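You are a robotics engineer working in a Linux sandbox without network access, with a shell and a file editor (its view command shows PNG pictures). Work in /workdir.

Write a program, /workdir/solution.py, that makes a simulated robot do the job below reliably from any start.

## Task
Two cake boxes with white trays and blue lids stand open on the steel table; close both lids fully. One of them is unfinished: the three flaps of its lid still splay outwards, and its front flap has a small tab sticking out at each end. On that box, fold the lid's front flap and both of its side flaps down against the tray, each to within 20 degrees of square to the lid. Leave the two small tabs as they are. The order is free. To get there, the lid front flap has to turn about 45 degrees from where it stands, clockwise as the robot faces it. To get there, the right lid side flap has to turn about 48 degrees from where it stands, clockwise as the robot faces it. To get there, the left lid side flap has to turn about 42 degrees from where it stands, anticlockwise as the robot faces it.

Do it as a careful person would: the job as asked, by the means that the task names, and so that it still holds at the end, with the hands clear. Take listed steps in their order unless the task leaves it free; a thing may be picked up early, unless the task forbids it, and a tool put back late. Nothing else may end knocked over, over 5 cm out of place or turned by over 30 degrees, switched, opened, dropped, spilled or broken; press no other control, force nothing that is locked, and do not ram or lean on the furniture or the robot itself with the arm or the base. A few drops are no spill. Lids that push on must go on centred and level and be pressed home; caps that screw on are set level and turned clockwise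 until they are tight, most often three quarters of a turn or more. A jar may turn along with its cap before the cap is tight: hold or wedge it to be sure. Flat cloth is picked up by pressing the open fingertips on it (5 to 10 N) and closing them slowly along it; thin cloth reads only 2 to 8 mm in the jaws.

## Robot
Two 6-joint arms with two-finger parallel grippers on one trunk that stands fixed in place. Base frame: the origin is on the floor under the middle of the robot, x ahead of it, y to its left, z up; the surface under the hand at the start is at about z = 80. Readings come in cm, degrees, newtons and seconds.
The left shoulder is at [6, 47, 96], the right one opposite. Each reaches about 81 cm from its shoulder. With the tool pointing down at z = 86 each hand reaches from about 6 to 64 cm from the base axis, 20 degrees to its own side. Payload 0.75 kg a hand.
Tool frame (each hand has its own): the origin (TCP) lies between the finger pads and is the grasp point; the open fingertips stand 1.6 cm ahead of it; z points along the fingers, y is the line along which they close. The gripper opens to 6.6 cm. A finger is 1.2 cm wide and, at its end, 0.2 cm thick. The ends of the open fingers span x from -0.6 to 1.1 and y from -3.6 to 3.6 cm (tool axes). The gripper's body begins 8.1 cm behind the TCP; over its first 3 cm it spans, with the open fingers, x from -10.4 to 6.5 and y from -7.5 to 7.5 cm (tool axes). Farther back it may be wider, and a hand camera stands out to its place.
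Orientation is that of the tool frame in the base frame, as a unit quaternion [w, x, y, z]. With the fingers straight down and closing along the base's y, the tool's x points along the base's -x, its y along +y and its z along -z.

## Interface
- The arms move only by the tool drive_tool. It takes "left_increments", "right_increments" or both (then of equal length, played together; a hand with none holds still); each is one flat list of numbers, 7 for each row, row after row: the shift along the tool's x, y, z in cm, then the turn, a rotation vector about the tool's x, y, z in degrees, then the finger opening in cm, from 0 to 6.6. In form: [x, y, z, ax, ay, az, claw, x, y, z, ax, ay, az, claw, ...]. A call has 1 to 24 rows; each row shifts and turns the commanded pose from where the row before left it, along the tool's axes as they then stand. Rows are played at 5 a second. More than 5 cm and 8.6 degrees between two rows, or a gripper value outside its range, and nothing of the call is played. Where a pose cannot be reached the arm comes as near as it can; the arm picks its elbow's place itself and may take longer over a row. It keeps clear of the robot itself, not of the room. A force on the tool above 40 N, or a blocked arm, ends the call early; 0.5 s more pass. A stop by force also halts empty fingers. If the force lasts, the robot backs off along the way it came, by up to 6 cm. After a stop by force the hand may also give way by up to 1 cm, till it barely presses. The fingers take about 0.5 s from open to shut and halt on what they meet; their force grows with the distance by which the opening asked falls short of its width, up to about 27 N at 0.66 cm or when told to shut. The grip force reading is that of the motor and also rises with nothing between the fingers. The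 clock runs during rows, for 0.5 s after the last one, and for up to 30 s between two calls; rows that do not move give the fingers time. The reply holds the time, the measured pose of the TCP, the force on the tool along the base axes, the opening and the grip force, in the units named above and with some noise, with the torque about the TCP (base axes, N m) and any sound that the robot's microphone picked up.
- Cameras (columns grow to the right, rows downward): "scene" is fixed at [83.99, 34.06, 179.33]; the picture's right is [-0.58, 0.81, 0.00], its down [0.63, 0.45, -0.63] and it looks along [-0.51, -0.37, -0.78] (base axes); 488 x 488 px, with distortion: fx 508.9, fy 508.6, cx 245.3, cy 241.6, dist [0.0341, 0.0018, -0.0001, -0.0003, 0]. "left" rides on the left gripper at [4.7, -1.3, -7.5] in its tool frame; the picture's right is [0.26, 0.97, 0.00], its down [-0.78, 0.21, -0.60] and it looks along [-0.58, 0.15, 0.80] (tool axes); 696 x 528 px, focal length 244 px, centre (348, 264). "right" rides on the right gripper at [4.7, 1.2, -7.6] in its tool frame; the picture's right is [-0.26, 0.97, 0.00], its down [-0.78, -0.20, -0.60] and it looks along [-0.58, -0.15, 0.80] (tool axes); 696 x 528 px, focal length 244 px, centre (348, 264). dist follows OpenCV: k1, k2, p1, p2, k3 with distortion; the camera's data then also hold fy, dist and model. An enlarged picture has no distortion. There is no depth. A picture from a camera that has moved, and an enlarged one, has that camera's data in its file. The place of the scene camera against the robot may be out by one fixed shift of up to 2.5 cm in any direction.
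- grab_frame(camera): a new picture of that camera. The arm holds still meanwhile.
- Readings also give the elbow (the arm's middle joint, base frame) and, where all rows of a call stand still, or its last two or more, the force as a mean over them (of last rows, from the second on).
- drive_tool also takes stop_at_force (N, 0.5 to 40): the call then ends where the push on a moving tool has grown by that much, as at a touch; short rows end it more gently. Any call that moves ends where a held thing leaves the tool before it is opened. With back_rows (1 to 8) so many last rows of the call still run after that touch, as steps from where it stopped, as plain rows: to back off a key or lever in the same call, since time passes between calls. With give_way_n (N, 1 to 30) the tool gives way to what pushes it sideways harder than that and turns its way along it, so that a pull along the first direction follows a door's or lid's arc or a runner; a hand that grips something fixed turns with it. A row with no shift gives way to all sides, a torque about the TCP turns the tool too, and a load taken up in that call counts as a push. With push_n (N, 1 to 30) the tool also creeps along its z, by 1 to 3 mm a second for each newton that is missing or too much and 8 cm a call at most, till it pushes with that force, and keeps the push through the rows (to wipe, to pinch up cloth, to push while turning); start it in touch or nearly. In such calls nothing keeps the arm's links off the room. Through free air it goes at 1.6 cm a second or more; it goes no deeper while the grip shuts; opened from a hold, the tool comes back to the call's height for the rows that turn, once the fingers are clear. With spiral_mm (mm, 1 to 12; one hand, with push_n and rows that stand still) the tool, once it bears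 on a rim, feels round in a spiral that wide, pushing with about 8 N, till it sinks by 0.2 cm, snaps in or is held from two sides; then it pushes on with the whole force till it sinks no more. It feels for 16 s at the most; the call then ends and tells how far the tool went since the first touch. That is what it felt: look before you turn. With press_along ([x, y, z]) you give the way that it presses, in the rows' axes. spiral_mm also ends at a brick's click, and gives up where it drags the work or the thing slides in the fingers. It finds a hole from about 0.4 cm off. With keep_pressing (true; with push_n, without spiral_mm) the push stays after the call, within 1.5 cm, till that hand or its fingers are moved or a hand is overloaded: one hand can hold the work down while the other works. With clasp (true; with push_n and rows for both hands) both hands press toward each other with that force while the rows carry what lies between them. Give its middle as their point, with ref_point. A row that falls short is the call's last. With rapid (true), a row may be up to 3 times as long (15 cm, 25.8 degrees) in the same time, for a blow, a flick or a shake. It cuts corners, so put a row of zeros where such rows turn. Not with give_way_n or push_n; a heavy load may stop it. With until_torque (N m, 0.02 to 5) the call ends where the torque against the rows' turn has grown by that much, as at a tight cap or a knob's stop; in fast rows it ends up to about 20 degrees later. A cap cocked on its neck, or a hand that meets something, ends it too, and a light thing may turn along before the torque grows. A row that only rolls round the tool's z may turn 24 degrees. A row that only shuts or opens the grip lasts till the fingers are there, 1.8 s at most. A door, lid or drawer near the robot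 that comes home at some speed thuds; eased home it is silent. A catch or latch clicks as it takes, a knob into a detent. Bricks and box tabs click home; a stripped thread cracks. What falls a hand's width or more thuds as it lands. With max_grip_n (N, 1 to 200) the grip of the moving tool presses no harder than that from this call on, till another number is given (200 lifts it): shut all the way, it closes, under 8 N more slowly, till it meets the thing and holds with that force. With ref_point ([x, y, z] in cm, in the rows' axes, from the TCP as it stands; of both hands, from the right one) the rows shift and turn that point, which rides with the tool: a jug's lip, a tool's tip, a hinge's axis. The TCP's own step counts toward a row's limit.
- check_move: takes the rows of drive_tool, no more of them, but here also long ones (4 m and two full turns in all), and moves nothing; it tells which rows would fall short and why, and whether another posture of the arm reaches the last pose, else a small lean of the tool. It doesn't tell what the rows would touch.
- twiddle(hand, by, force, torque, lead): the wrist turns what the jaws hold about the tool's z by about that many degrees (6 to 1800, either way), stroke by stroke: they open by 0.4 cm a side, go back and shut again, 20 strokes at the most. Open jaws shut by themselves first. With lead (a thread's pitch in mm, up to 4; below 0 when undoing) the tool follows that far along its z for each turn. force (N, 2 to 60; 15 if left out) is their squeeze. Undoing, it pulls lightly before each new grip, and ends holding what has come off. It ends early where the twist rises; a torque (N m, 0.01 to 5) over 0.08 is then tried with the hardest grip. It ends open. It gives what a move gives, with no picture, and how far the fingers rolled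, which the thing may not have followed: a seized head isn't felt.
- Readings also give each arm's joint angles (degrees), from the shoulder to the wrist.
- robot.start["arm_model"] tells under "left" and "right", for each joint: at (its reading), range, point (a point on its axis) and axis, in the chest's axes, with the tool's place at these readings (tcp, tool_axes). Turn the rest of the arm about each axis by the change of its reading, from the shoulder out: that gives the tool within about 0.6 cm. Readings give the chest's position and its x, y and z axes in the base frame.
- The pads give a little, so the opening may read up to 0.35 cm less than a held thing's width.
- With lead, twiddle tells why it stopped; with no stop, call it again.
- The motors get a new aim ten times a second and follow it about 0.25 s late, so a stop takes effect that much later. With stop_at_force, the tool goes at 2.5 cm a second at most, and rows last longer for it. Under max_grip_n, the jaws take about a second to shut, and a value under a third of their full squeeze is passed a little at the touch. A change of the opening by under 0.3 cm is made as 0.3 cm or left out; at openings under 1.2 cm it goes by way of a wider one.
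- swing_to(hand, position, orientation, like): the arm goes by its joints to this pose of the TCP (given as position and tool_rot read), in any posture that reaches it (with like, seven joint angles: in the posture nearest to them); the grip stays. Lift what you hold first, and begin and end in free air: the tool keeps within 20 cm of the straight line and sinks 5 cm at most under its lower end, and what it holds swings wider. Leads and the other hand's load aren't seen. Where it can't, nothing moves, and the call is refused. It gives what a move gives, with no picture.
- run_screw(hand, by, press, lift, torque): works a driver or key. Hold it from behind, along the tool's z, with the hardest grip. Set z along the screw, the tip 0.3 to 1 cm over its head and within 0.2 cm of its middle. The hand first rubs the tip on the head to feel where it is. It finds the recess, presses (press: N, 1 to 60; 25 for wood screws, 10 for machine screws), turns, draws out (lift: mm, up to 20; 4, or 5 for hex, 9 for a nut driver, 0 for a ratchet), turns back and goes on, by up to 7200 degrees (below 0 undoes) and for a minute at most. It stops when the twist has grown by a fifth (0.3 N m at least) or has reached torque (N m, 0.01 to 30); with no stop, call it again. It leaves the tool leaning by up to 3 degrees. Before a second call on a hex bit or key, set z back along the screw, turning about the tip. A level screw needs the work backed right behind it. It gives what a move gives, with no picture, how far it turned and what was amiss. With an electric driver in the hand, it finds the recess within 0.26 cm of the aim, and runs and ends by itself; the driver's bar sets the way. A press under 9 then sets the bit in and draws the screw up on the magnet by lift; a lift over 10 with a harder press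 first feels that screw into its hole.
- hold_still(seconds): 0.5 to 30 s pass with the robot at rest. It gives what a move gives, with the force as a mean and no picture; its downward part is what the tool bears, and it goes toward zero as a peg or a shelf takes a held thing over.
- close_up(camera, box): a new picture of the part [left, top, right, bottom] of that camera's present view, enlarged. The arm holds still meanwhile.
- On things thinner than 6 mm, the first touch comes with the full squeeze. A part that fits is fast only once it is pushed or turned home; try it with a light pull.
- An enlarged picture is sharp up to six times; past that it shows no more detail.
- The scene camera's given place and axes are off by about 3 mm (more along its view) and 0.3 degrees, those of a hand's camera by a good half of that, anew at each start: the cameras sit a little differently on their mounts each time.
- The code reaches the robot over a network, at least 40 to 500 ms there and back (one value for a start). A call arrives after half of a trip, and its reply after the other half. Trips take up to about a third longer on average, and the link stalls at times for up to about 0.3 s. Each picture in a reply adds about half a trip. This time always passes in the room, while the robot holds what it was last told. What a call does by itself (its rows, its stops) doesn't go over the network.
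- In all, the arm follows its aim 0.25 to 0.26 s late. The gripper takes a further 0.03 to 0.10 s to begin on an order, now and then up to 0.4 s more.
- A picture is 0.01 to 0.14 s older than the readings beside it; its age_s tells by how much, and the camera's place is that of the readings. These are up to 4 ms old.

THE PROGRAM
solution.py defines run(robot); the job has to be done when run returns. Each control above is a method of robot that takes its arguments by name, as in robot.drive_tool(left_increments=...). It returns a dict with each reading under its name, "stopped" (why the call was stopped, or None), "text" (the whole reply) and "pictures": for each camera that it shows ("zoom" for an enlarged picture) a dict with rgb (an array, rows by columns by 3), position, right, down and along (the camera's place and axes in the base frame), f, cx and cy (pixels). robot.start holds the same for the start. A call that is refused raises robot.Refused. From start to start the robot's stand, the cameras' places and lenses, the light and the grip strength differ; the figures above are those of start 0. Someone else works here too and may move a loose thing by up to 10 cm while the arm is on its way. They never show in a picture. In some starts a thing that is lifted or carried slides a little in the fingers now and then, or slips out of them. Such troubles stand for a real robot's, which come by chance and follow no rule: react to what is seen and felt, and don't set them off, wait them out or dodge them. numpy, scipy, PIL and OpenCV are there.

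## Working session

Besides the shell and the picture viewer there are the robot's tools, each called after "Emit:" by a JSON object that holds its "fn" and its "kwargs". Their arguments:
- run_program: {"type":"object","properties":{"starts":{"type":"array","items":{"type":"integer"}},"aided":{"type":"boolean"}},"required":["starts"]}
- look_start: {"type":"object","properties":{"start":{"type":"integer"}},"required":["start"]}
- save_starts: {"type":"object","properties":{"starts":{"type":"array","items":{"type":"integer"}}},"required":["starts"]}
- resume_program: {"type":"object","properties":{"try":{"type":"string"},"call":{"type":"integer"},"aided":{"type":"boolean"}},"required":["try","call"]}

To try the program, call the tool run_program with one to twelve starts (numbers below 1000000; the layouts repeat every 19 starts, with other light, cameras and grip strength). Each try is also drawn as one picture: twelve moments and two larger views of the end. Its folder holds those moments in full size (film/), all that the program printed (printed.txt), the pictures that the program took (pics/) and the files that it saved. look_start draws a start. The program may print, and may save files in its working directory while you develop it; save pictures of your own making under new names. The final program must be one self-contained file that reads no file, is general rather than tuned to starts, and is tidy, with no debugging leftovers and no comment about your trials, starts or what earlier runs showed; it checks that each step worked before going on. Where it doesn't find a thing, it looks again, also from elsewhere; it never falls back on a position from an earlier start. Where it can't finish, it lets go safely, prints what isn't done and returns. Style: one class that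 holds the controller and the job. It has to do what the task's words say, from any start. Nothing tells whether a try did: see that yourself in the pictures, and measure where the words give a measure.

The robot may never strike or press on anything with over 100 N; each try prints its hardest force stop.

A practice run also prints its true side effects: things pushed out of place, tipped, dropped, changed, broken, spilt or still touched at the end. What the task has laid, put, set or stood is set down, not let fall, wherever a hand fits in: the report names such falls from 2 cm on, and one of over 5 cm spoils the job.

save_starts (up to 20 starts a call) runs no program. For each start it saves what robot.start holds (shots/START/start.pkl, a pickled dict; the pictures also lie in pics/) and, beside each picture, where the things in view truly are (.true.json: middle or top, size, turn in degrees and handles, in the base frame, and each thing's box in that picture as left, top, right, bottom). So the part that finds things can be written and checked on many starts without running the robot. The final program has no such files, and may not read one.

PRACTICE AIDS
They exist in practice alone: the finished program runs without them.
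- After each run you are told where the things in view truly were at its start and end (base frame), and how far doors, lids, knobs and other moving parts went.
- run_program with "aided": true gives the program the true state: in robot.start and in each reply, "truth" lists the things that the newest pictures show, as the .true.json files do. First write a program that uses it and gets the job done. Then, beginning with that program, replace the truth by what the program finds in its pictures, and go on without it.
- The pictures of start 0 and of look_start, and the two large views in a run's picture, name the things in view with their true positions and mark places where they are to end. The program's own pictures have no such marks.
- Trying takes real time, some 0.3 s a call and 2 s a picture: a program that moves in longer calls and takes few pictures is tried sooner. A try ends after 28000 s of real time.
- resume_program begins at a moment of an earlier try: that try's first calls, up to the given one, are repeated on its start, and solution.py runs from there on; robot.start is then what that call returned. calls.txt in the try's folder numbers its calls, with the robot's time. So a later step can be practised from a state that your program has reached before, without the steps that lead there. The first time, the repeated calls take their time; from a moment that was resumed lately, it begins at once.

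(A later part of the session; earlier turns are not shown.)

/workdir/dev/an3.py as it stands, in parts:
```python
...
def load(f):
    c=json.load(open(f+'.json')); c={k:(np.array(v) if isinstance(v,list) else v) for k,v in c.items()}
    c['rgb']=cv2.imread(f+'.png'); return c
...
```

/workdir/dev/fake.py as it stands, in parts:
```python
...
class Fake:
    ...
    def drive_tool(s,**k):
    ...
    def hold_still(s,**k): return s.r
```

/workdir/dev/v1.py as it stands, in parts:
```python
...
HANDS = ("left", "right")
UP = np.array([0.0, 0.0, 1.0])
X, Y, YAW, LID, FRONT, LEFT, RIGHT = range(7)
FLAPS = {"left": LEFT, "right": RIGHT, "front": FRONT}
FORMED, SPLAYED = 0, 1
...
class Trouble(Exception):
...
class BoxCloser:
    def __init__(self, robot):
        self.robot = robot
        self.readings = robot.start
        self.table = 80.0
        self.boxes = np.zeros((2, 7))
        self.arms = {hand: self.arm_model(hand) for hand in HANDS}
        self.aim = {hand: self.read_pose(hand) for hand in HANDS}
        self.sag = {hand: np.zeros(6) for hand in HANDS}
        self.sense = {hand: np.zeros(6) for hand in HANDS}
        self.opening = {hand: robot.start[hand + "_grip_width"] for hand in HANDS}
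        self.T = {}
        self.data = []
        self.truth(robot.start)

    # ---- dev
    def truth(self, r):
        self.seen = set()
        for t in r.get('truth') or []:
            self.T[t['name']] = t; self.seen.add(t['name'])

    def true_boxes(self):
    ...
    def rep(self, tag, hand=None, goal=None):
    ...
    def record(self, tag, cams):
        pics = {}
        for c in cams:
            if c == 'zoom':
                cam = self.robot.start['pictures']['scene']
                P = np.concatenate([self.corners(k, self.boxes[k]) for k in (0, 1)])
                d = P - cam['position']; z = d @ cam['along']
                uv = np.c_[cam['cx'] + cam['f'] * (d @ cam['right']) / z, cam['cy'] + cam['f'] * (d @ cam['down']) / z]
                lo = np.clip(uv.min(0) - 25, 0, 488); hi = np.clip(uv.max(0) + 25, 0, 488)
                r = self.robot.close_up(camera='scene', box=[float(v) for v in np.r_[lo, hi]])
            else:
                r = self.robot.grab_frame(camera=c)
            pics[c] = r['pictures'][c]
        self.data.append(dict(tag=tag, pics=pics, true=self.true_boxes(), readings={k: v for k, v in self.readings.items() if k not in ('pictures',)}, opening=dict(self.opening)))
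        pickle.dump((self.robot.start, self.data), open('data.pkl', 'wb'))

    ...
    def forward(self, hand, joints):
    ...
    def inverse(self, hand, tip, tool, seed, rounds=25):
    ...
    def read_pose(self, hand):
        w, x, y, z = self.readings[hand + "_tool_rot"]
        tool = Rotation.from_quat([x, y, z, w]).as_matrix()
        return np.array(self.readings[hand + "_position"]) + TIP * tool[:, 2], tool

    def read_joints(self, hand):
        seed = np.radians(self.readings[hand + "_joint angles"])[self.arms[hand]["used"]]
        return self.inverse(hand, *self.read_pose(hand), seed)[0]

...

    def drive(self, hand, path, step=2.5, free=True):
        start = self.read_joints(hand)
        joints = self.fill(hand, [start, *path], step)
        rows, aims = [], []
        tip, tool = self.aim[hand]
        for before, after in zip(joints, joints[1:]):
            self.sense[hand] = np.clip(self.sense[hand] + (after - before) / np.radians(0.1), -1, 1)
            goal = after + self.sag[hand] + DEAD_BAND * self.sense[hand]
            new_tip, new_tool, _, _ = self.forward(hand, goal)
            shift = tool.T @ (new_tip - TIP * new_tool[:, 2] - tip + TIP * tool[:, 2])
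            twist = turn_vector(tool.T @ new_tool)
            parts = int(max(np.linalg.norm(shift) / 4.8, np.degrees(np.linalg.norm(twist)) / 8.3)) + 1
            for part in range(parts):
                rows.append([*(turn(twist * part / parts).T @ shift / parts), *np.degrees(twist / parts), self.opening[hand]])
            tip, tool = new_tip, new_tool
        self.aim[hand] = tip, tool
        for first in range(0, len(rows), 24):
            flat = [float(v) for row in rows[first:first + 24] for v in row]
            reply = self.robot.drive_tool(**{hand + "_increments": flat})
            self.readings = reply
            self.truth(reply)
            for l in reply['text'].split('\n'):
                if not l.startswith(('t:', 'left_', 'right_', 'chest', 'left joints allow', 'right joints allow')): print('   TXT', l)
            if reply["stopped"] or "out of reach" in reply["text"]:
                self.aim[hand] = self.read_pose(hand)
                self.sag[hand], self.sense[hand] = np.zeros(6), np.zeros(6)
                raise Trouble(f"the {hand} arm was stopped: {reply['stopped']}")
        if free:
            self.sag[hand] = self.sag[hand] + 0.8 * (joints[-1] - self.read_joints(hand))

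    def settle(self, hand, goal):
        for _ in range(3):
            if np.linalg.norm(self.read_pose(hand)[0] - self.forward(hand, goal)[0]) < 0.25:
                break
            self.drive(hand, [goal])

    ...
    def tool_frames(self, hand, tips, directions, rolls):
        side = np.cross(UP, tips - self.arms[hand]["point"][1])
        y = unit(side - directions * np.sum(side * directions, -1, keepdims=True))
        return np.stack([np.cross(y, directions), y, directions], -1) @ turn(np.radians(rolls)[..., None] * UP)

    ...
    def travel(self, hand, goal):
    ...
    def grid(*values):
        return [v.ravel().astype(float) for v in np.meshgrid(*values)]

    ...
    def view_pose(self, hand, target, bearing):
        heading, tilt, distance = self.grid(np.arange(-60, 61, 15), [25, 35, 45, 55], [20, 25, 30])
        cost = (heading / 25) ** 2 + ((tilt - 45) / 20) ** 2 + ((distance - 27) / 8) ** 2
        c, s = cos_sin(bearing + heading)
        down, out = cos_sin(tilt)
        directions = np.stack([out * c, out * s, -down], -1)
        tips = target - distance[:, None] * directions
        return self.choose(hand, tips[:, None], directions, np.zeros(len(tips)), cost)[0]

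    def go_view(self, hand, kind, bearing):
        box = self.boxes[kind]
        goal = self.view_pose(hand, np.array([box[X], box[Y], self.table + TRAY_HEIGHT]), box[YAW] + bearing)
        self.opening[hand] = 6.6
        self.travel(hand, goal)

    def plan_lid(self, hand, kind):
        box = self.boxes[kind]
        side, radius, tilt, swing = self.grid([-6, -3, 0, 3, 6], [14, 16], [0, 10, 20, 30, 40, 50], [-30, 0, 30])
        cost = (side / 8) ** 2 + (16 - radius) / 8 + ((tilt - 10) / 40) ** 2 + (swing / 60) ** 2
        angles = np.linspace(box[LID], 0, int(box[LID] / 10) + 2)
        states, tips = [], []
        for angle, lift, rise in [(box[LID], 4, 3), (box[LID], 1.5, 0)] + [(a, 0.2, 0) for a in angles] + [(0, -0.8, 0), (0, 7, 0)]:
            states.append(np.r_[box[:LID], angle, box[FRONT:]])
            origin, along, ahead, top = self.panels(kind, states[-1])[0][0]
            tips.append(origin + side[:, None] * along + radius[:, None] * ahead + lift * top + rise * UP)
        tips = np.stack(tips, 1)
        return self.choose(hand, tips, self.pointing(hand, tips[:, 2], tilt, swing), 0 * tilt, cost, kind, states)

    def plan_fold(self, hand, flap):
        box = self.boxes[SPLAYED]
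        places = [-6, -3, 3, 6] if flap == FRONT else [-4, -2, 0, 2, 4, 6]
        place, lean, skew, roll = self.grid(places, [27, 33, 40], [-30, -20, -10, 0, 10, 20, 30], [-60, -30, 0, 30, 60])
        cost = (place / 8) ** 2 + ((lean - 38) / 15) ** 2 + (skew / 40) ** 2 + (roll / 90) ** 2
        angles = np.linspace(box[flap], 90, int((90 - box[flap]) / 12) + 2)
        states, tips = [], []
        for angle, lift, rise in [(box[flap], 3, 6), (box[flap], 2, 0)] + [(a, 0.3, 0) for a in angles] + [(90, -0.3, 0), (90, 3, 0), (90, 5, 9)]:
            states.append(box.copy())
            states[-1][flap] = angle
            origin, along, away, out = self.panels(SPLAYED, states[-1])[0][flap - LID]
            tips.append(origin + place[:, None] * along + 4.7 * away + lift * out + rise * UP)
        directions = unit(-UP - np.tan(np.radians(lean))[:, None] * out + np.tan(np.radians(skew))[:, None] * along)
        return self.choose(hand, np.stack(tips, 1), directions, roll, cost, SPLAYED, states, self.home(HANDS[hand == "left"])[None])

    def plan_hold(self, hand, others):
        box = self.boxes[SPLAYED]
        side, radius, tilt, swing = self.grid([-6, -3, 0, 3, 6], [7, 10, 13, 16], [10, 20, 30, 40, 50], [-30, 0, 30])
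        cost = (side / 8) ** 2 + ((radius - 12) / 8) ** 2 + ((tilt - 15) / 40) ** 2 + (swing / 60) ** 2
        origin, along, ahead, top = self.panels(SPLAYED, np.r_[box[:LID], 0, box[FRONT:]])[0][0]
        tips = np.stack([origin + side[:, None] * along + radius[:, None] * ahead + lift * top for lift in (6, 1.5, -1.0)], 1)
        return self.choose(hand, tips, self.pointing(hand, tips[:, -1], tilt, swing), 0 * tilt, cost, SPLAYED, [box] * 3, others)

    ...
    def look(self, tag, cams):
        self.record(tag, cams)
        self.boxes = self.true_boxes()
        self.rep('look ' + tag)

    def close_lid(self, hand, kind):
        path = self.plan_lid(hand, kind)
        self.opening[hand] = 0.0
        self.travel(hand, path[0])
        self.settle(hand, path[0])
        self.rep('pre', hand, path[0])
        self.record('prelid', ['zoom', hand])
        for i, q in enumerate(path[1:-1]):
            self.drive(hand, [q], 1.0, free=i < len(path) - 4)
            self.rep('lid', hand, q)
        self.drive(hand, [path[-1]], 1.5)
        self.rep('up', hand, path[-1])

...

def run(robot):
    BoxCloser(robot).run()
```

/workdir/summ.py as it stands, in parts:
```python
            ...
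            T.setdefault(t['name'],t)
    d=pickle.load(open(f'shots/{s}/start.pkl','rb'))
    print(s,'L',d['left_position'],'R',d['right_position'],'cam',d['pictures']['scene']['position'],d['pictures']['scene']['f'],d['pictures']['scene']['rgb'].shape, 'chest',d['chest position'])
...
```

View /workdir/m.png

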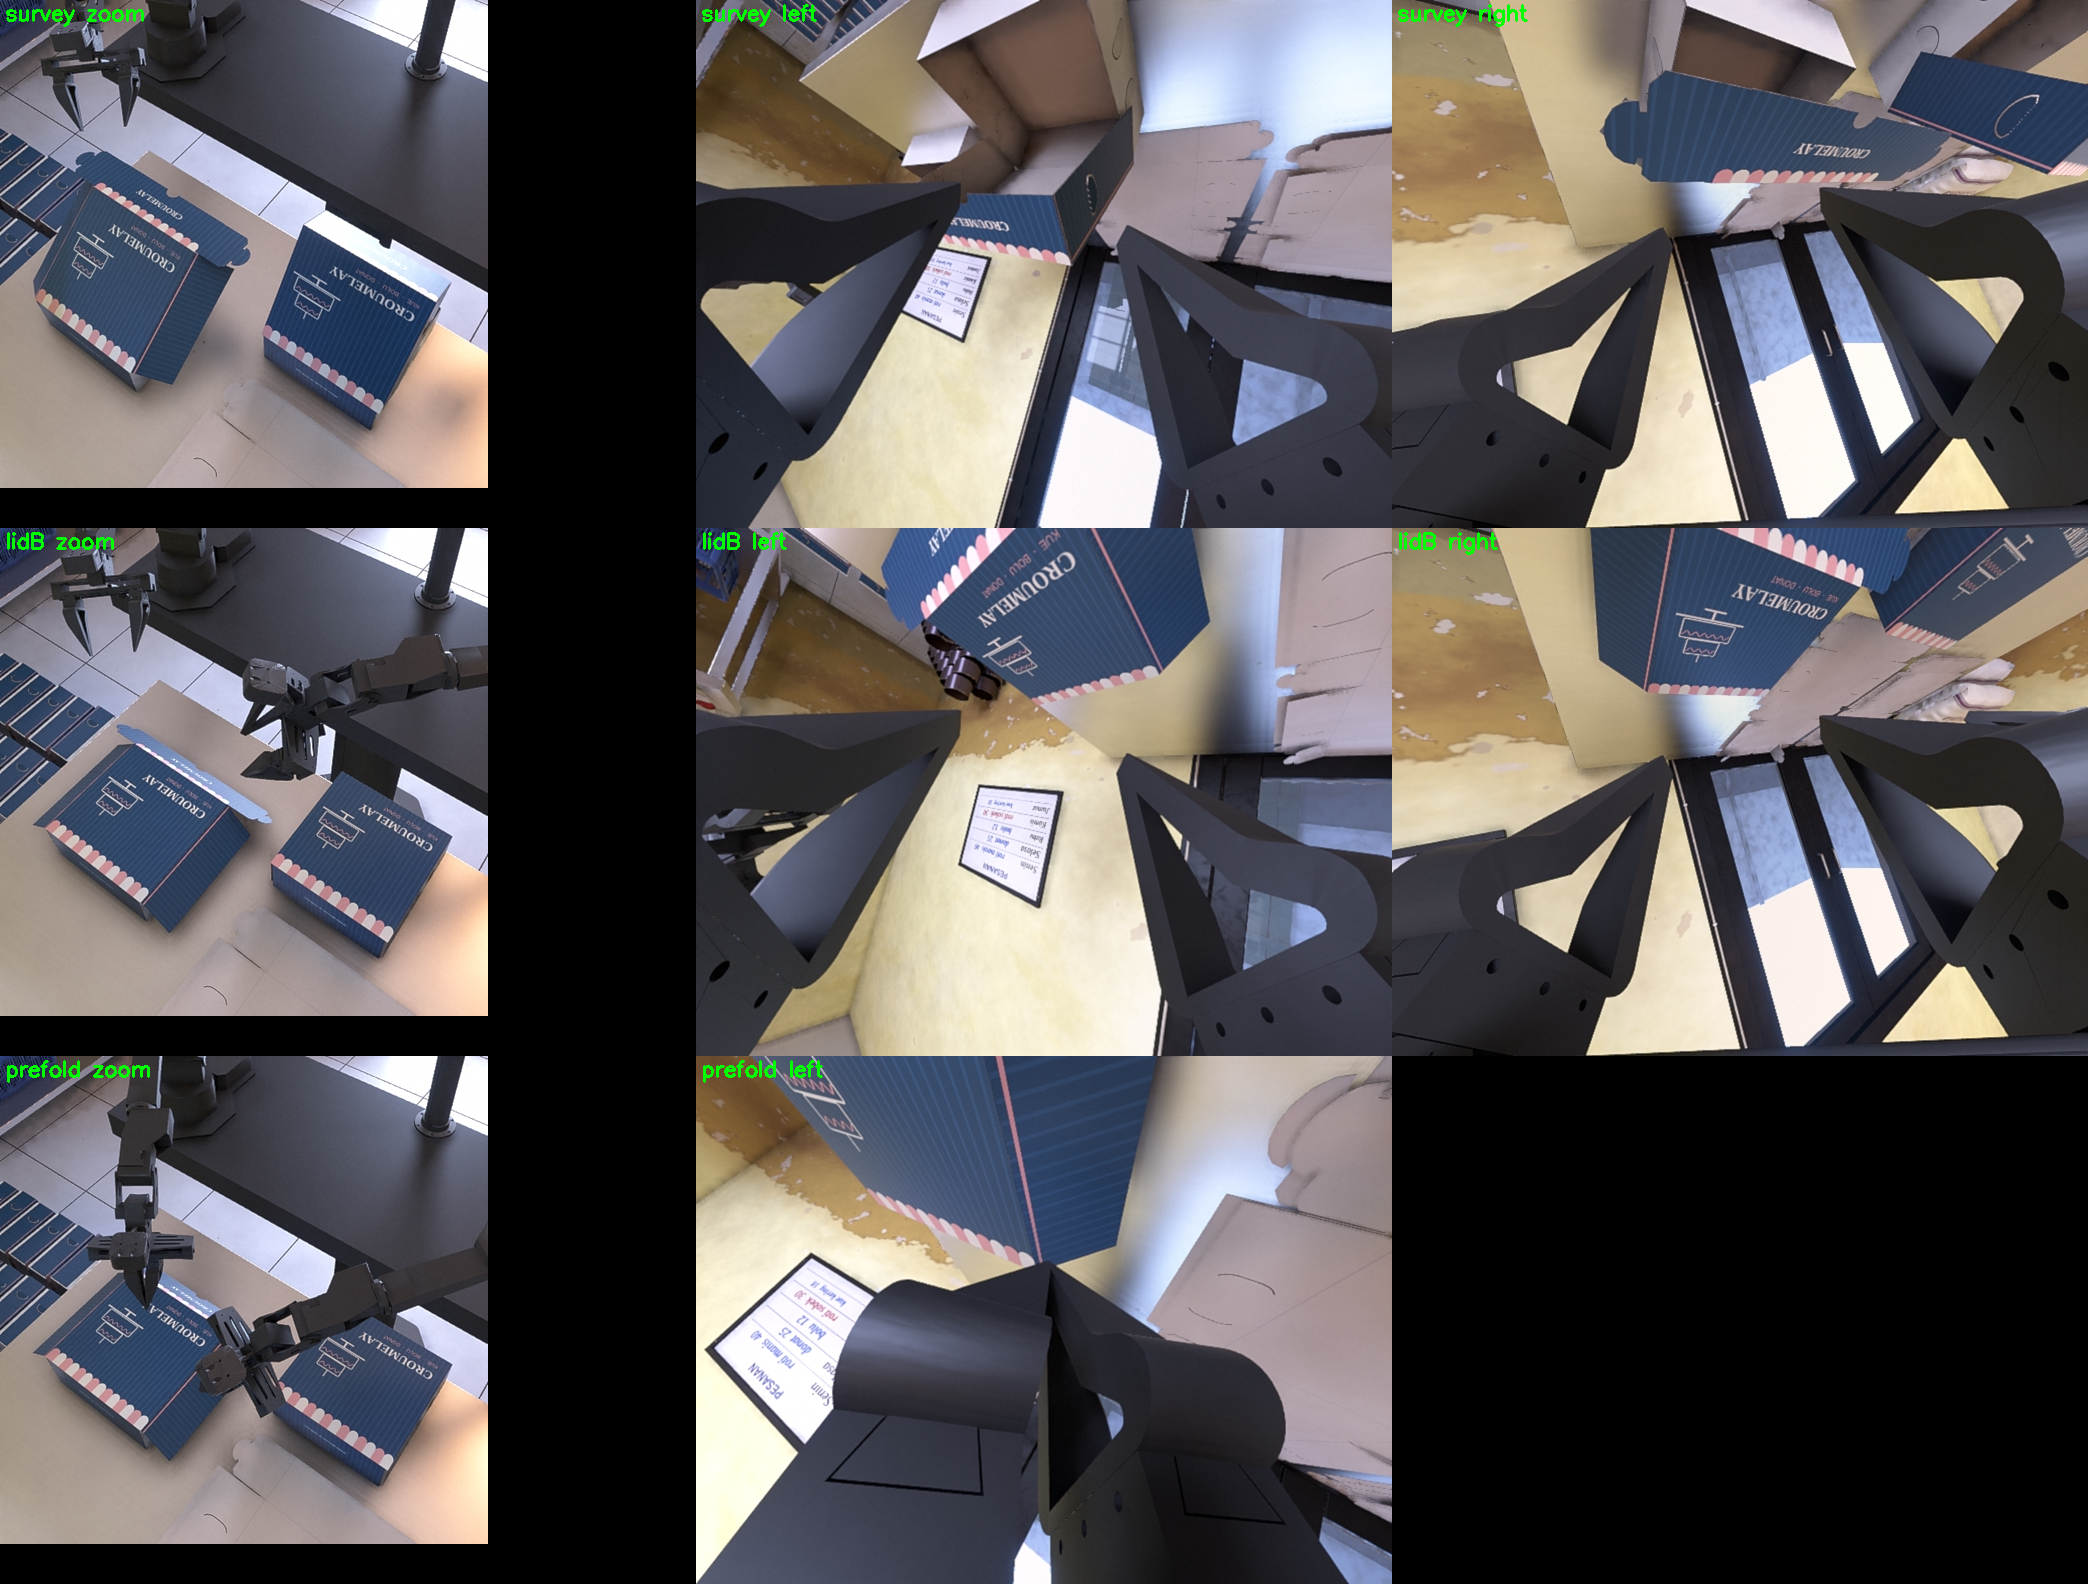

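```bash
cd /workdir; python3 - <<'E'
import pickle,numpy as np
from scipy.spatial.transform import Rotation as Rot
np.set_printoptions(precision=2,suppress=True)
for s in range(0,19,3):
    d=pickle.load(open(f'shots/{s}/start.pkl','rb'))
    for h in ('left','right'):
        c=d['pictures'][h]; w,x,y,z=d[h+'_tool_rot']; R=Rot.from_quat([x,y,z,w]).as_matrix()
        print(s,h,c['f'],c['cx'],c['cy'],c['rgb'].shape,R.T@(c['position']-d[h+'_position']),R.T@c['along'],'dist' in c)
    c=d['pictures']['scene']; print('   ',c['f'],c.get('fy'),c['cx'],c['cy'],c.get('dist'),c.get('model'))
s=open('dev/v1.py').read()
s=s.replace('''        heading, tilt, distance = self.grid(np.arange(-60, 61, 15), [25, 35, 45, 55], [20, 25, 30])
        cost = (heading / 25) ** 2 + ((tilt - 45) / 20) ** 2 + ((distance - 27) / 8) ** 2
''','''        heading, tilt, distance = self.grid(np.arange(-60, 61, 15), [15, 25, 35, 45], [26, 30, 34])
        cost = (heading / 25) ** 2 + ((tilt - 35) / 15) ** 2 + ((distance - 34) / 8) ** 2
''')
s=s.replace('''        tips = target - distance[:, None] * directions
''','''        tips = target - distance[:, None] * directions
        tips = tips + 5 * self.tool_frames(hand, tips, directions, 0 * tilt)[..., 0]
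''')
s=s.replace('''    def drive(self, hand, path, step=2.5, free=True):
''','''    def lean(self, hand, push, keep):
        way = self.aim[hand][1].T @ -UP
        before = self.read_joints(hand)
        r = self.robot.drive_tool(**{hand + "_increments": [0, 0, 0, 0, 0, 0, 0] * 10}, push_n=push, press_along=[float(v) for v in way], **({'keep_pressing': True} if keep else {}))
        self.readings = r; self.truth(r)
        for l in r['text'].split('\\n'):
            if not l.startswith(('t:', 'left_', 'right_', 'chest', 'left joints allow', 'right joints allow')): print('   TXT', l)
        self.aim[hand] = self.aim[hand][0] + self.read_pose(hand)[0] - self.forward(hand, before)[0] - 0.7 * UP, self.aim[hand][1]

    def drive(self, hand, path, step=2.5, free=True):
''')
s=s.replace('''                raise Trouble(f"the {hand} arm was stopped: {reply['stopped']}")
        if free:
''','''                print('STOPPED'); return False
        self.lags.append((hand, free, start, joints[-1], self.read_joints(hand), self.sense[hand].copy(), self.inverse(hand, *self.aim[hand], joints[-1])[0], step, len(rows)))
        if free:
''')
s=s.replace("        self.data = []\n","        self.data = []\n        self.lags = []\n        self.rng = np.random.default_rng(int(robot.start['pictures']['scene']['rgb'].sum()))\n")
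s=s.replace("pickle.dump((self.robot.start, self.data), open('data.pkl', 'wb'))","pickle.dump((self.robot.start, self.data), open('data.pkl', 'wb')); pickle.dump(self.lags, open('lags.pkl', 'wb'))")
s=s.replace('''    def plan_lid(self, hand, kind):''','''    def plan_lid(self, hand, kind, end=0):''')
s=s.replace("angles = np.linspace(box[LID], 0, int(box[LID] / 10) + 2)","angles = np.linspace(box[LID], max(end, min(box[LID], 5)), int((box[LID] - end) / 10) + 2)")
s=s.replace("[(0, -0.8, 0), (0, 7, 0)]","[(end, 0.3, 0), (end, 7, 0)]")
s=s.replace("    def plan_fold(self, hand, flap):","    def plan_fold(self, hand, flap, end=90):")
s=s.replace("angles = np.linspace(box[flap], 90, int((90 - box[flap]) / 12) + 2)","angles = np.linspace(box[flap], max(box[flap], min(end, 80)), int(max(0, end - box[flap]) / 15) + 2)")
s=s.replace("[(a, 0.3, 0) for a in angles] + [(90, -0.3, 0), (90, 3, 0), (90, 5, 9)]","[(a, 1.0, 0) for a in angles] + [(end, 0.2 if end == 90 else 1.0, 0), (end, 3, 0), (end, 5, 9)]")
s=s.replace("for lift in (6, 1.5, -1.0)","for lift in (6, 1.0, 0)")
i=s.index("    def close_lid("); j=s.index("def run(robot):")
s=s[:i]+'''    def close_lid(self, hand, kind, end=0):
        path = self.plan_lid(hand, kind, end)
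        self.opening[hand] = 0.0
        self.travel(hand, path[0])
        self.settle(hand, path[0])
        self.rep('pre', hand, path[0])
        if end: self.record('prelid', ['zoom', hand])
        for i, q in enumerate(path[1:-2]):
            self.drive(hand, [q], 0.7)
            self.rep('lid', hand, q)
        self.drive(hand, [path[-2]], 0.15)
        self.rep('home', hand, path[-2])
        if not end:
            self.lean(hand, 3, False)
            self.rep('press', hand, path[-2])
        self.drive(hand, [path[-1]], 1.5)
        self.rep('up', hand, path[-1])

    def fold(self, hand, flap, end=90):
        holder = HANDS[hand == "left"]
        path = self.plan_fold(hand, flap, end)
        hold = self.plan_hold(holder, np.r_[path[[0, 1, -3, -1]], self.read_joints(hand)[None]])
        self.opening[hand] = self.opening[holder] = 0.0
        self.travel(holder, hold[0])
        self.travel(hand, path[0])
        if end < 90: self.record('prefold', ['zoom', hand, holder])
        self.drive(holder, [hold[1]], 1.5)
        self.settle(holder, hold[1])
        self.rep('hold1', holder, hold[1])
        self.lean(holder, 4, True)
        self.rep('hold2', holder, hold[2])
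        self.drive(hand, [path[1]], 1.5)
        self.settle(hand, path[1])
        self.rep('pre', hand, path[1])
        for i, q in enumerate(path[2:-3]):
            self.drive(hand, [q], 0.6)
            self.rep('fold', hand, q)
        if end == 90:
            for q in np.linspace(path[-4], path[-3], 6)[1:]:
                if self.drive(hand, [q], 0.3, free=False) is False: break
                self.rep('push', hand, q)
        self.drive(hand, [path[-2]], 1.0)
        self.rep('out', hand, path[-2])
        self.drive(hand, [path[-1]], 2.0)
        self.rep('hold3', holder, hold[2])
        self.drive(holder, [hold[0]], 1.5)
        self.rep('off', holder, hold[0])

    def run(self):
        self.boxes = self.true_boxes()
        self.go_view("left", FORMED, -60)
        self.go_view("right", SPLAYED, 45)
        self.look('survey', ['zoom', 'left', 'right'])
        for end in (self.rng.uniform(4, 20), 0):
            self.close_lid("left", FORMED, end)
            self.boxes = self.true_boxes()
            self.go_view("left", FORMED, -60)
            self.look('lidA' + '-' * bool(end), ['zoom', 'left'])
        for end in (self.rng.uniform(4, 20), 0):
            self.close_lid("right", SPLAYED, end)
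            self.boxes = self.true_boxes()
            self.go_view("right", SPLAYED, 45)
            self.go_view("left", SPLAYED, -55)
            self.look('lidB' + '-' * bool(end), ['zoom', 'left', 'right'])
        for name, hand in (("left", "left"), ("right", "right"), ("front", "right")):
            for end in (self.rng.uniform(58, 78), 90):
                self.fold(hand, FLAPS[name], end)
                self.boxes = self.true_boxes()
                self.go_view("right", SPLAYED, 45)
                self.go_view("left", SPLAYED, -55)
                self.look(name + '-' * (end < 90), ['zoom', 'left', 'right'])
        self.truth(self.robot.hold_still(seconds=10))
        self.rep('end')


'''+s[j:]
open('dev/v1.py','w').write(s)
E
cp dev/v1.py solution.py
```

```text
0 left 244.3 348.0 264.0 (528, 696, 3) [ 4.72 -1.25 -7.48] [-0.58  0.15  0.8 ] False
0 right 244.3 348.0 264.0 (528, 696, 3) [ 4.68  1.27 -7.57] [-0.58 -0.15  0.8 ] False
    508.9 508.6 245.3 241.6 [ 0.03  0.   -0.   -0.    0.  ] radial
3 left 244.3 348.0 264.0 (528, 696, 3) [ 4.69 -1.21 -7.49] [-0.58  0.15  0.8 ] False
3 right 244.3 348.0 264.0 (528, 696, 3) [ 4.67  1.23 -7.6 ] [-0.58 -0.15  0.8 ] False
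    427.4 427.2 245.3 241.6 [ 0.03  0.   -0.   -0.    0.  ] radial
6 left 244.3 348.0 264.0 (528, 696, 3) [ 4.72 -1.23 -7.49] [-0.58  0.15  0.8 ] False
6 right 244.3 348.0 264.0 (528, 696, 3) [ 4.68  1.3  -7.59] [-0.58 -0.15  0.8 ] False
    547.6 547.3 245.3 241.6 [ 0.03  0.   -0.   -0.    0.  ] radial
9 left 244.3 348.0 264.0 (528, 696, 3) [ 4.72 -1.27 -7.48] [-0.58  0.15  0.8 ] False
9 right 244.3 348.0 264.0 (528, 696, 3) [ 4.69  1.23 -7.55] [-0.58 -0.15  0.8 ] False
    652.0 651.7 245.3 241.6 [ 0.03  0.   -0.   -0.    0.  ] radial
12 left 244.3 348.0 264.0 (528, 696, 3) [ 4.74 -1.24 -7.49] [-0.58  0.15  0.8 ] False
12 right 244.3 348.0 264.0 (528, 696, 3) [ 4.68  1.27 -7.54] [-0.58 -0.15  0.8 ] False
    511.9 511.6 245.3 241.6 [ 0.03  0.   -0.   -0.    0.  ] radial
15 left 244.3 348.0 264.0 (528, 696, 3) [ 4.77 -1.23 -7.5 ] [-0.58  0.15  0.8 ] False
15 right 244.3 348.0 264.0 (528, 696, 3) [ 4.75  1.31 -7.61] [-0.58 -0.15  0.8 ] False
    498.8 498.5 245.3 241.6 [ 0.03  0.   -0.   -0.    0.  ] radial
18 left 244.3 348.0 264.0 (528, 696, 3) [ 4.68 -1.23 -7.5 ] [-0.58  0.15  0.8 ] False
18 right 244.3 348.0 264.0 (528, 696, 3) [ 4.68  1.26 -7.56] [-0.58 -0.15  0.8 ] False
    453.0 452.7 245.3 241.6 [ 0.03  0.   -0.   -0.    0.  ] radial
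```

Emit:
{"fn": "run_program", "kwargs": {"starts": [0,5], "aided": true}}

```text
start 0: the program ran to its end; ended at 326 s after 192 calls; force stops 0; side effects: none; picture: runs/008_start0/film.png
truly, at the start (base frame, cm): box lid middle [43.0, 19.0, 97.5], turned to 59.6 degrees (shut 0.0, open 110.0); lid middle [58.6, -13.0, 93.8], turned to 53.1 degrees (shut 90.0, open 0.0); lid front flap middle [47.2, -13.0, 99.1], turned to 45.0 degrees (shut 90.0, open 0.0); right lid side flap middle [57.2, -25.7, 92.0], turned to 42.0 degrees (shut 90.0, open 0.0); left lid side flap middle [57.1, -0.6, 91.8], turned to 48.0 degrees (shut 90.0, open 0.0); right lid tab middle [47.1, -26.1, 99.1], turned to 0.0 degrees (shut 90.0, open 0.0); left lid tab middle [47.1, 0.1, 99.1], turned to 0.0 degrees (shut 90.0, open 0.0); front wall flap middle [47.2, -13.0, 83.9], turned to 90.0 degrees (shut 90.0, open 0.0); front right tab middle [50.6, -22.7, 83.9], turned to 90.0 degrees (shut 90.0, open 0.0); front left tab middle [58.3, 39.9, 80.1], turned to 0.0 degrees (shut 90.0, open 0.0); front left tab middle [58.4, 39.0, 80.1], turned to 0.0 degrees (shut 90.0, open 0.0); front right tab middle [61.7, 51.1, 80.5], turned to -0.0 degrees (shut 90.0, open 0.0); front right tab middle [61.5, 50.9, 80.1], turned to 0.0 degrees (shut 90.0, open 0.0); front right tab middle [61.4, 50.6, 80.1], turned to 0.0 degrees (shut 90.0, open 0.0); front right tab middle [61.7, 50.0, 80.0], turned to 0.0 degrees (shut 90.0, open 0.0); right wall flap middle [57.0, -22.8, 83.9], turned to 90.0 degrees (shut 90.0, open 0.0)
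truly, at the end (base frame, cm): box lid middle [38.7, 19.0, 86.1], turned to -0.0 degrees (shut 0.0, open 110.0); lid middle [57.2, -13.4, 87.9], turned to 89.9 degrees (shut 90.0, open 0.0); lid front flap middle [46.9, -13.2, 84.4], turned to 83.5 degrees (shut 90.0, open 0.0); right lid side flap middle [57.0, -23.4, 84.5], turned to 92.0 degrees (shut 90.0, open 0.0); left lid side flap middle [57.3, -3.4, 84.5], turned to 92.0 degrees (shut 90.0, open 0.0); left lid tab middle [47.1, -0.1, 84.4], turned to 0.1 degrees (shut 90.0, open 0.0); right lid tab middle [46.7, -26.3, 84.4], turned to 0.1 degrees (shut 90.0, open 0.0); cake box middle [41.0, 19.0, 84.0], turned -90.0 degrees; left wall flap middle [57.6, -3.6, 83.9], turned to 90.0 degrees (shut 90.0, open 0.0); right wall flap middle [57.3, -23.2, 83.9], turned to 90.0 degrees (shut 90.0, open 0.0); front right tab middle [58.3, 11.7, 80.0], turned to 0.0 degrees (shut 90.0, open 0.0); front right tab middle [58.4, 12.8, 80.1], turned to 0.0 degrees (shut 90.0, open 0.0); front wall flap middle [58.4, 25.9, 80.1], turned to 0.0 degrees (shut 90.0, open 0.0); back wall flap middle [67.2, -13.5, 84.0], turned to 90.5 degrees (shut 90.0, open 0.0)
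truly, parts that move: box lid turns from 0 (shut) to 110 (open) degrees: 59.6 at the start, -0 to 59.6 on the way, -0 at the end; lid turns from 90 (shut) to 0 (open) degrees: 53.1 at the start, 53.1 to 89.9 on the way, 89.9 at the end; lid front flap turns from 90 (shut) to 0 (open) degrees: 45 at the start, 45 to 83.5 on the way, 83.5 at the end; right lid side flap turns from 90 (shut) to 0 (open) degrees: 42 at the start, 42 to 92 on the way, 92 at the end; left lid side flap turns from 90 (shut) to 0 (open) degrees: 48 at the start, 48 to 92 on the way, 92 at the end; right lid tab turns from 90 (shut) to 0 (open) degrees: 0 at the start, 0 to 0.1 on the way, 0.1 at the end; left lid tab turns from 90 (shut) to 0 (open) degrees: 0 at the start, 0 to 0.1 on the way, 0.1 at the end; front wall flap turns from 90 (shut) to 0 (open) degrees: 90 at the start, 0 to 90 on the way, 0 at the end
[41. 19.  0. -0.] B[ 57.3  -13.43  -1.    -0.8   57.2   92.    92.  ] tabs 0.1 0.1 bw 90.5 lw 90.0 r tip [ 44.81 -16.16  83.63] F [-10.6 -10.4   5.4] err [0.07 0.05 0.06]
fold t=297.1 A[41. 19.  0. -0.] B[ 57.3  -13.43  -1.    -0.8   65.3   92.    92.  ] tabs 0.1 0.1 bw 90.5 lw 90.0 r tip [ 45.39 -16.13  83.27] F [-11.6 -10.5   4. ] err [-0.03  0.09  0.03]
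push t=298.2 A[41. 19.  0. -0.] B[ 57.3  -13.43  -1.    -0.8   68.8   92.    92.  ] tabs 0.1 0.1 bw 90.5 lw 90.0 r tip [ 45.68 -16.2   83.13] F [-10.6 -10.6   5.2] err [-0.05  0.02 -0.07]
push t=299.4 A[41. 19.  0. -0.] B[ 57.3  -13.33  -1.    -0.8   72.4   92.    92.  ] tabs 0.1 0.1 bw 90.5 lw 90.0 r tip [ 45.99 -16.25  83.14] F [-12.  -11.2   4.8] err [-0.06 -0.03 -0.02]
push t=300.5 A[41. 19.  0. -0.] B[ 57.3  -13.33  -1.    -0.8   75.9   92.    92.  ] tabs 0.1 0.1 bw 90.5 lw 90.0 r tip [ 46.3  -16.28  83.01] F [-11.8 -10.1   4.6] err [-0.07 -0.05 -0.1 ]
push t=301.7 A[41. 19.  0. -0.] B[ 57.3  -13.33  -1.    -0.8   79.7   92.    92.  ] tabs 0.1 0.1 bw 90.5 lw 90.0 r tip [ 46.6  -16.31  82.94] F [-11.4 -10.4   4.2] err [-0.1  -0.07 -0.13]
push t=302.8 A[41. 19.  0. -0.] B[ 57.3  -13.33  -1.    -0.8   83.4   92.    92.  ] tabs 0.1 0.1 bw 90.5 lw 90.0 r tip [ 46.92 -16.3   82.87] F [-10.9 -11.    4.9] err [-0.1  -0.05 -0.15]
out t=304.2 A[41. 19.  0. -0.] B[ 57.3  -13.33  -1.    -0.8   83.5   92.    92.  ] tabs 0.1 0.1 bw 90.5 lw 90.0 r tip [ 44.11 -16.41  82.43] F [10.7 11.9 -8.8] err [-0.11 -0.21 -0.55]
hold3 t=306.1 A[41. 19.  0. -0.] B[ 57.3  -13.33  -1.    -0.8   83.5   92.    92.  ] tabs 0.1 0.1 bw 90.5 lw 90.0 l tip [51.34 -7.59 88.5 ] F [ 0.6 -0.3  8.5] err [ 0.13 -0.27  0.5 ]
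off t=307.8 A[41. 19.  0. -0.] B[ 57.3  -13.33  -1.    -0.8   83.5   92.    92.  ] tabs 0.1 0.1 bw 90.5 lw 90.0 l tip [51.03 -7.19 92.95] F [-3.8  3.7 -8.4] err [-0.18  0.14 -1.05]
   choose right n 77 cost 0.00 room 24.30 own 0.00 dir [ 0.41  0.4  -0.82] roll 0.0 tip [ 39.63 -28.85 113.06] q [ 21.18 -17.14  99.06  14.09  65.95 -12.  ]
   travel right ends [ 3.6 24.3] lack 0.00 best 0 of 290
   choose left n 30 cost 0.00 room 24.92 own 0.00 dir [ 0.32 -0.48 -0.82] roll 0.0 tip [ 43.62   5.87 113.  ] q [45.18 17.28 57.83  6.55 70.54 -4.2 ]
   travel left ends [ 5.25 24.92] lack 0.00 best 0 of 256
look front t=314.3 A[41. 19.  0. -0.] B[ 57.3  -13.33  -1.    -0.8   83.5   92.    92.  ] tabs 0.1 0.1 bw 90.5 lw 90.0
end t=314.3 A[41. 19.  0. -0.] B[ 57.3  -13.33  -1.    -0.8   83.5   92.    92.  ] tabs 0.1 0.1 bw 90.5 lw 90.0

start 5: the program ran to its end; ended at 300 s after 199 calls; force stops 0; side effects: none; picture: runs/008_start5/film.png
truly, at the start (base frame, cm): box lid middle [38.0, 29.0, 97.5], turned to 59.6 degrees (shut 0.0, open 110.0); lid middle [53.6, -3.0, 93.8], turned to 53.1 degrees (shut 90.0, open 0.0); lid front flap middle [42.2, -3.0, 99.1], turned to 45.0 degrees (shut 90.0, open 0.0); right lid side flap middle [52.2, -15.7, 92.0], turned to 42.0 degrees (shut 90.0, open 0.0); left lid side flap middle [52.1, 9.4, 91.8], turned to 48.0 degrees (shut 90.0, open 0.0); left lid tab middle [42.1, 10.1, 99.1], turned to 0.0 degrees (shut 90.0, open 0.0); right lid tab middle [42.1, -16.1, 99.1], turned to 0.0 degrees (shut 90.0, open 0.0); front wall flap middle [42.2, -3.0, 83.9], turned to 90.0 degrees (shut 90.0, open 0.0); front right tab middle [45.6, -12.7, 83.9], turned to 90.0 degrees (shut 90.0, open 0.0); front left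 tab middle [45.6, 6.7, 83.9], turned to 90.0 degrees (shut 90.0, open 0.0); cake box middle [36.0, 29.0, 84.0], turned -90.0 degrees; right wall flap middle [52.0, -12.8, 83.9], turned to 90.0 degrees (shut 90.0, open 0.0); left wall flap middle [52.0, 6.8, 83.9], turned to 90.0 degrees (shut 90.0, open 0.0); half folded box middle [52.0, -3.0, 80.0], turned -90.0 degrees; front right tab middle [53.3, 21.7, 80.0], turned to 0.0 degrees (shut 90.0, open 0.0); front right tab middle [53.4, 22.8, 80.1], turned to 0.0 degrees (shut 90.0, open 0.0)
truly, at the end (base frame, cm): box lid middle [33.7, 29.0, 86.1], turned to -0.0 degrees (shut 0.0, open 110.0); lid middle [52.4, -3.7, 87.9], turned to 89.5 degrees (shut 90.0, open 0.0); lid front flap middle [42.4, -3.8, 84.4], turned to 90.1 degrees (shut 90.0, open 0.0); right lid side flap middle [52.4, -13.7, 84.5], turned to 92.0 degrees (shut 90.0, open 0.0); left lid side flap middle [52.2, 6.3, 84.5], turned to 92.0 degrees (shut 90.0, open 0.0); left lid tab middle [42.3, 9.3, 84.4], turned to 0.1 degrees (shut 90.0, open 0.0); right lid tab middle [42.5, -16.8, 84.4], turned to 0.1 degrees (shut 90.0, open 0.0); cake box middle [36.0, 29.0, 84.0], turned -90.0 degrees; left wall flap middle [52.5, 6.1, 83.9], turned to 90.0 degrees (shut 90.0, open 0.0); right wall flap middle [52.7, -13.5, 83.9], turned to 90.0 degrees (shut 90.0, open 0.0); front right tab middle [53.3, 21.7, 80.0], turned to 0.0 degrees (shut 90.0, open 0.0); front right tab middle [53.4, 22.8, 80.1], turned to 0.0 degrees (shut 90.0, open 0.0); front wall flap middle [53.4, 35.9, 80.1], turned to 0.0 degrees (shut 90.0, open 0.0)
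truly, parts that move: box lid turns from 0 (shut) to 110 (open) degrees: 59.6 at the start, -0 to 59.6 on the way, -0 at the end; lid turns from 90 (shut) to 0 (open) degrees: 53.1 at the start, 53.1 to 89.8 on the way, 89.5 at the end; lid front flap turns from 90 (shut) to 0 (open) degrees: 45 at the start, 45 to 90.1 on the way, 90.1 at the end; right lid side flap turns from 90 (shut) to 0 (open) degrees: 42 at the start, 42 to 92 on the way, 92 at the end; left lid side flap turns from 90 (shut) to 0 (open) degrees: 48 at the start, 48 to 92 on the way, 92 at the end; left lid tab turns from 90 (shut) to 0 (open) degrees: 0 at the start, 0 to 0.1 on the way, 0.1 at the end; right lid tab turns from 90 (shut) to 0 (open) degrees: 0 at the start, 0 to 0.1 on the way, 0.1 at the end; front wall flap turns from 90 (shut) to 0 (open) degrees: 90 at the start, 0 to 90 on the way, 0 at the end
old t=270.4 A[36. 29.  0. -0.] B[52.6  -3.77  0.43 -0.4  67.2  92.   92.  ] tabs 0.1 0.1 lw 90.0 r tip [39.47 -6.21 84.02] F [ -7.2 -11.3   5.2] err [-0.04  0.21  0.12]
fold t=271.4 A[36. 29.  0. -0.] B[52.6  -3.77  0.43 -0.4  67.2  92.   92.  ] tabs 0.1 0.1 lw 90.0 r tip [40.05 -6.4  83.64] F [ -7.3 -13.2   3.2] err [0.08 0.02 0.02]
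fold t=272.2 A[36. 29.  0. -0.] B[52.6  -3.77  0.43 -0.4  71.   92.   92.  ] tabs 0.1 0.1 lw 90.0 r tip [40.4  -6.31 83.37] F [ -7.9 -11.9   4.2] err [-0.06  0.11 -0.02]
push t=273.4 A[36. 29.  0. -0.] B[52.6  -3.77  0.43 -0.4  76.   92.   92.  ] tabs 0.1 0.1 lw 90.0 r tip [40.77 -6.44 83.35] F [ -7.1 -10.2   3.8] err [-0.01 -0.04  0.01]
push t=274.4 A[36. 29.  0. -0.] B[52.6  -3.77  0.43 -0.4  80.1  92.   92.  ] tabs 0.1 0.1 lw 90.0 r tip [41.04 -6.58 83.24] F [ -7.9 -13.9   2.5] err [-0.06 -0.17 -0.06]
push t=275.4 A[36. 29.  0. -0.] B[52.6  -3.77  0.43 -0.4  84.3  92.   92.  ] tabs 0.1 0.1 lw 90.0 r tip [41.36 -6.63 83.25] F [ -9.2 -15.    3.5] err [-0.06 -0.23 -0.  ]
push t=276.4 A[36. 29.  0. -0.] B[52.6  -3.77  0.43 -0.4  87.3  92.   92.  ] tabs 0.1 0.1 lw 90.0 r tip [41.59 -6.56 83.14] F [ -9.2 -14.    3.8] err [-0.15 -0.17 -0.07]
   TXT heard: thud
push t=277.4 A[36. 29.  0. -0.] B[52.6  -3.67  0.43 -0.4  90.1  92.   92.  ] tabs 0.1 0.1 lw 90.0 r tip [41.83 -6.55 83.12] F [-11.6 -12.4   4.7] err [-0.24 -0.15 -0.04]
out t=278.7 A[36. 29.  0. -0.] B[52.6  -3.67  0.43 -0.4  90.1  92.   92.  ] tabs 0.1 0.1 lw 90.0 r tip [39.31 -6.94 82.49] F [ 8.3 15.2 -8.1] err [ 0.04 -0.51 -0.65]
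hold3 t=280.5 A[36. 29.  0. -0.] B[52.6  -3.67  0.43 -0.4  90.1  92.   92.  ] tabs 0.1 0.1 lw 90.0 l tip [55.1   2.69 89.4 ] F [-1.1  2.5  8.8] err [ 0.06 -0.04  1.4 ]
off t=282.0 A[36. 29.  0. -0.] B[52.5  -3.67  0.43 -0.4  90.1  92.   92.  ] tabs 0.1 0.1 lw 90.0 l tip [54.92  2.76 92.57] F [-0.3  0.6 -7.2] err [-0.12  0.03 -1.43]
   choose right n 72 cost 0.00 room 25.79 own 0.00 dir [ 0.4   0.41 -0.82] roll 0.0 tip [ 35.76 -20.3  112.99] q [ 40.31 -14.98  97.17   3.29  63.01  -2.83]
   travel right ends [ 6.57 25.79] lack 0.00 best 0 of 291
   choose left n 58 cost 0.00 room 25.03 own 0.00 dir [ 0.33 -0.47 -0.82] roll 0.0 tip [ 38.27  15.11 113.01] q [41.01 -4.44 86.31  8.6  64.19 -6.85]
   travel left ends [ 4.69 25.03] lack 0.00 best 0 of 282
look front t=288.4 A[36. 29.  0. -0.] B[52.5  -3.67  0.43 -0.4  90.1  92.   92.  ] tabs 0.1 0.1 lw 90.0
end t=288.4 A[36. 29.  0. -0.] B[52.5  -3.67  0.43 -0.4  90.1  92.   92.  ] tabs 0.1 0.1 lw 90.0
```

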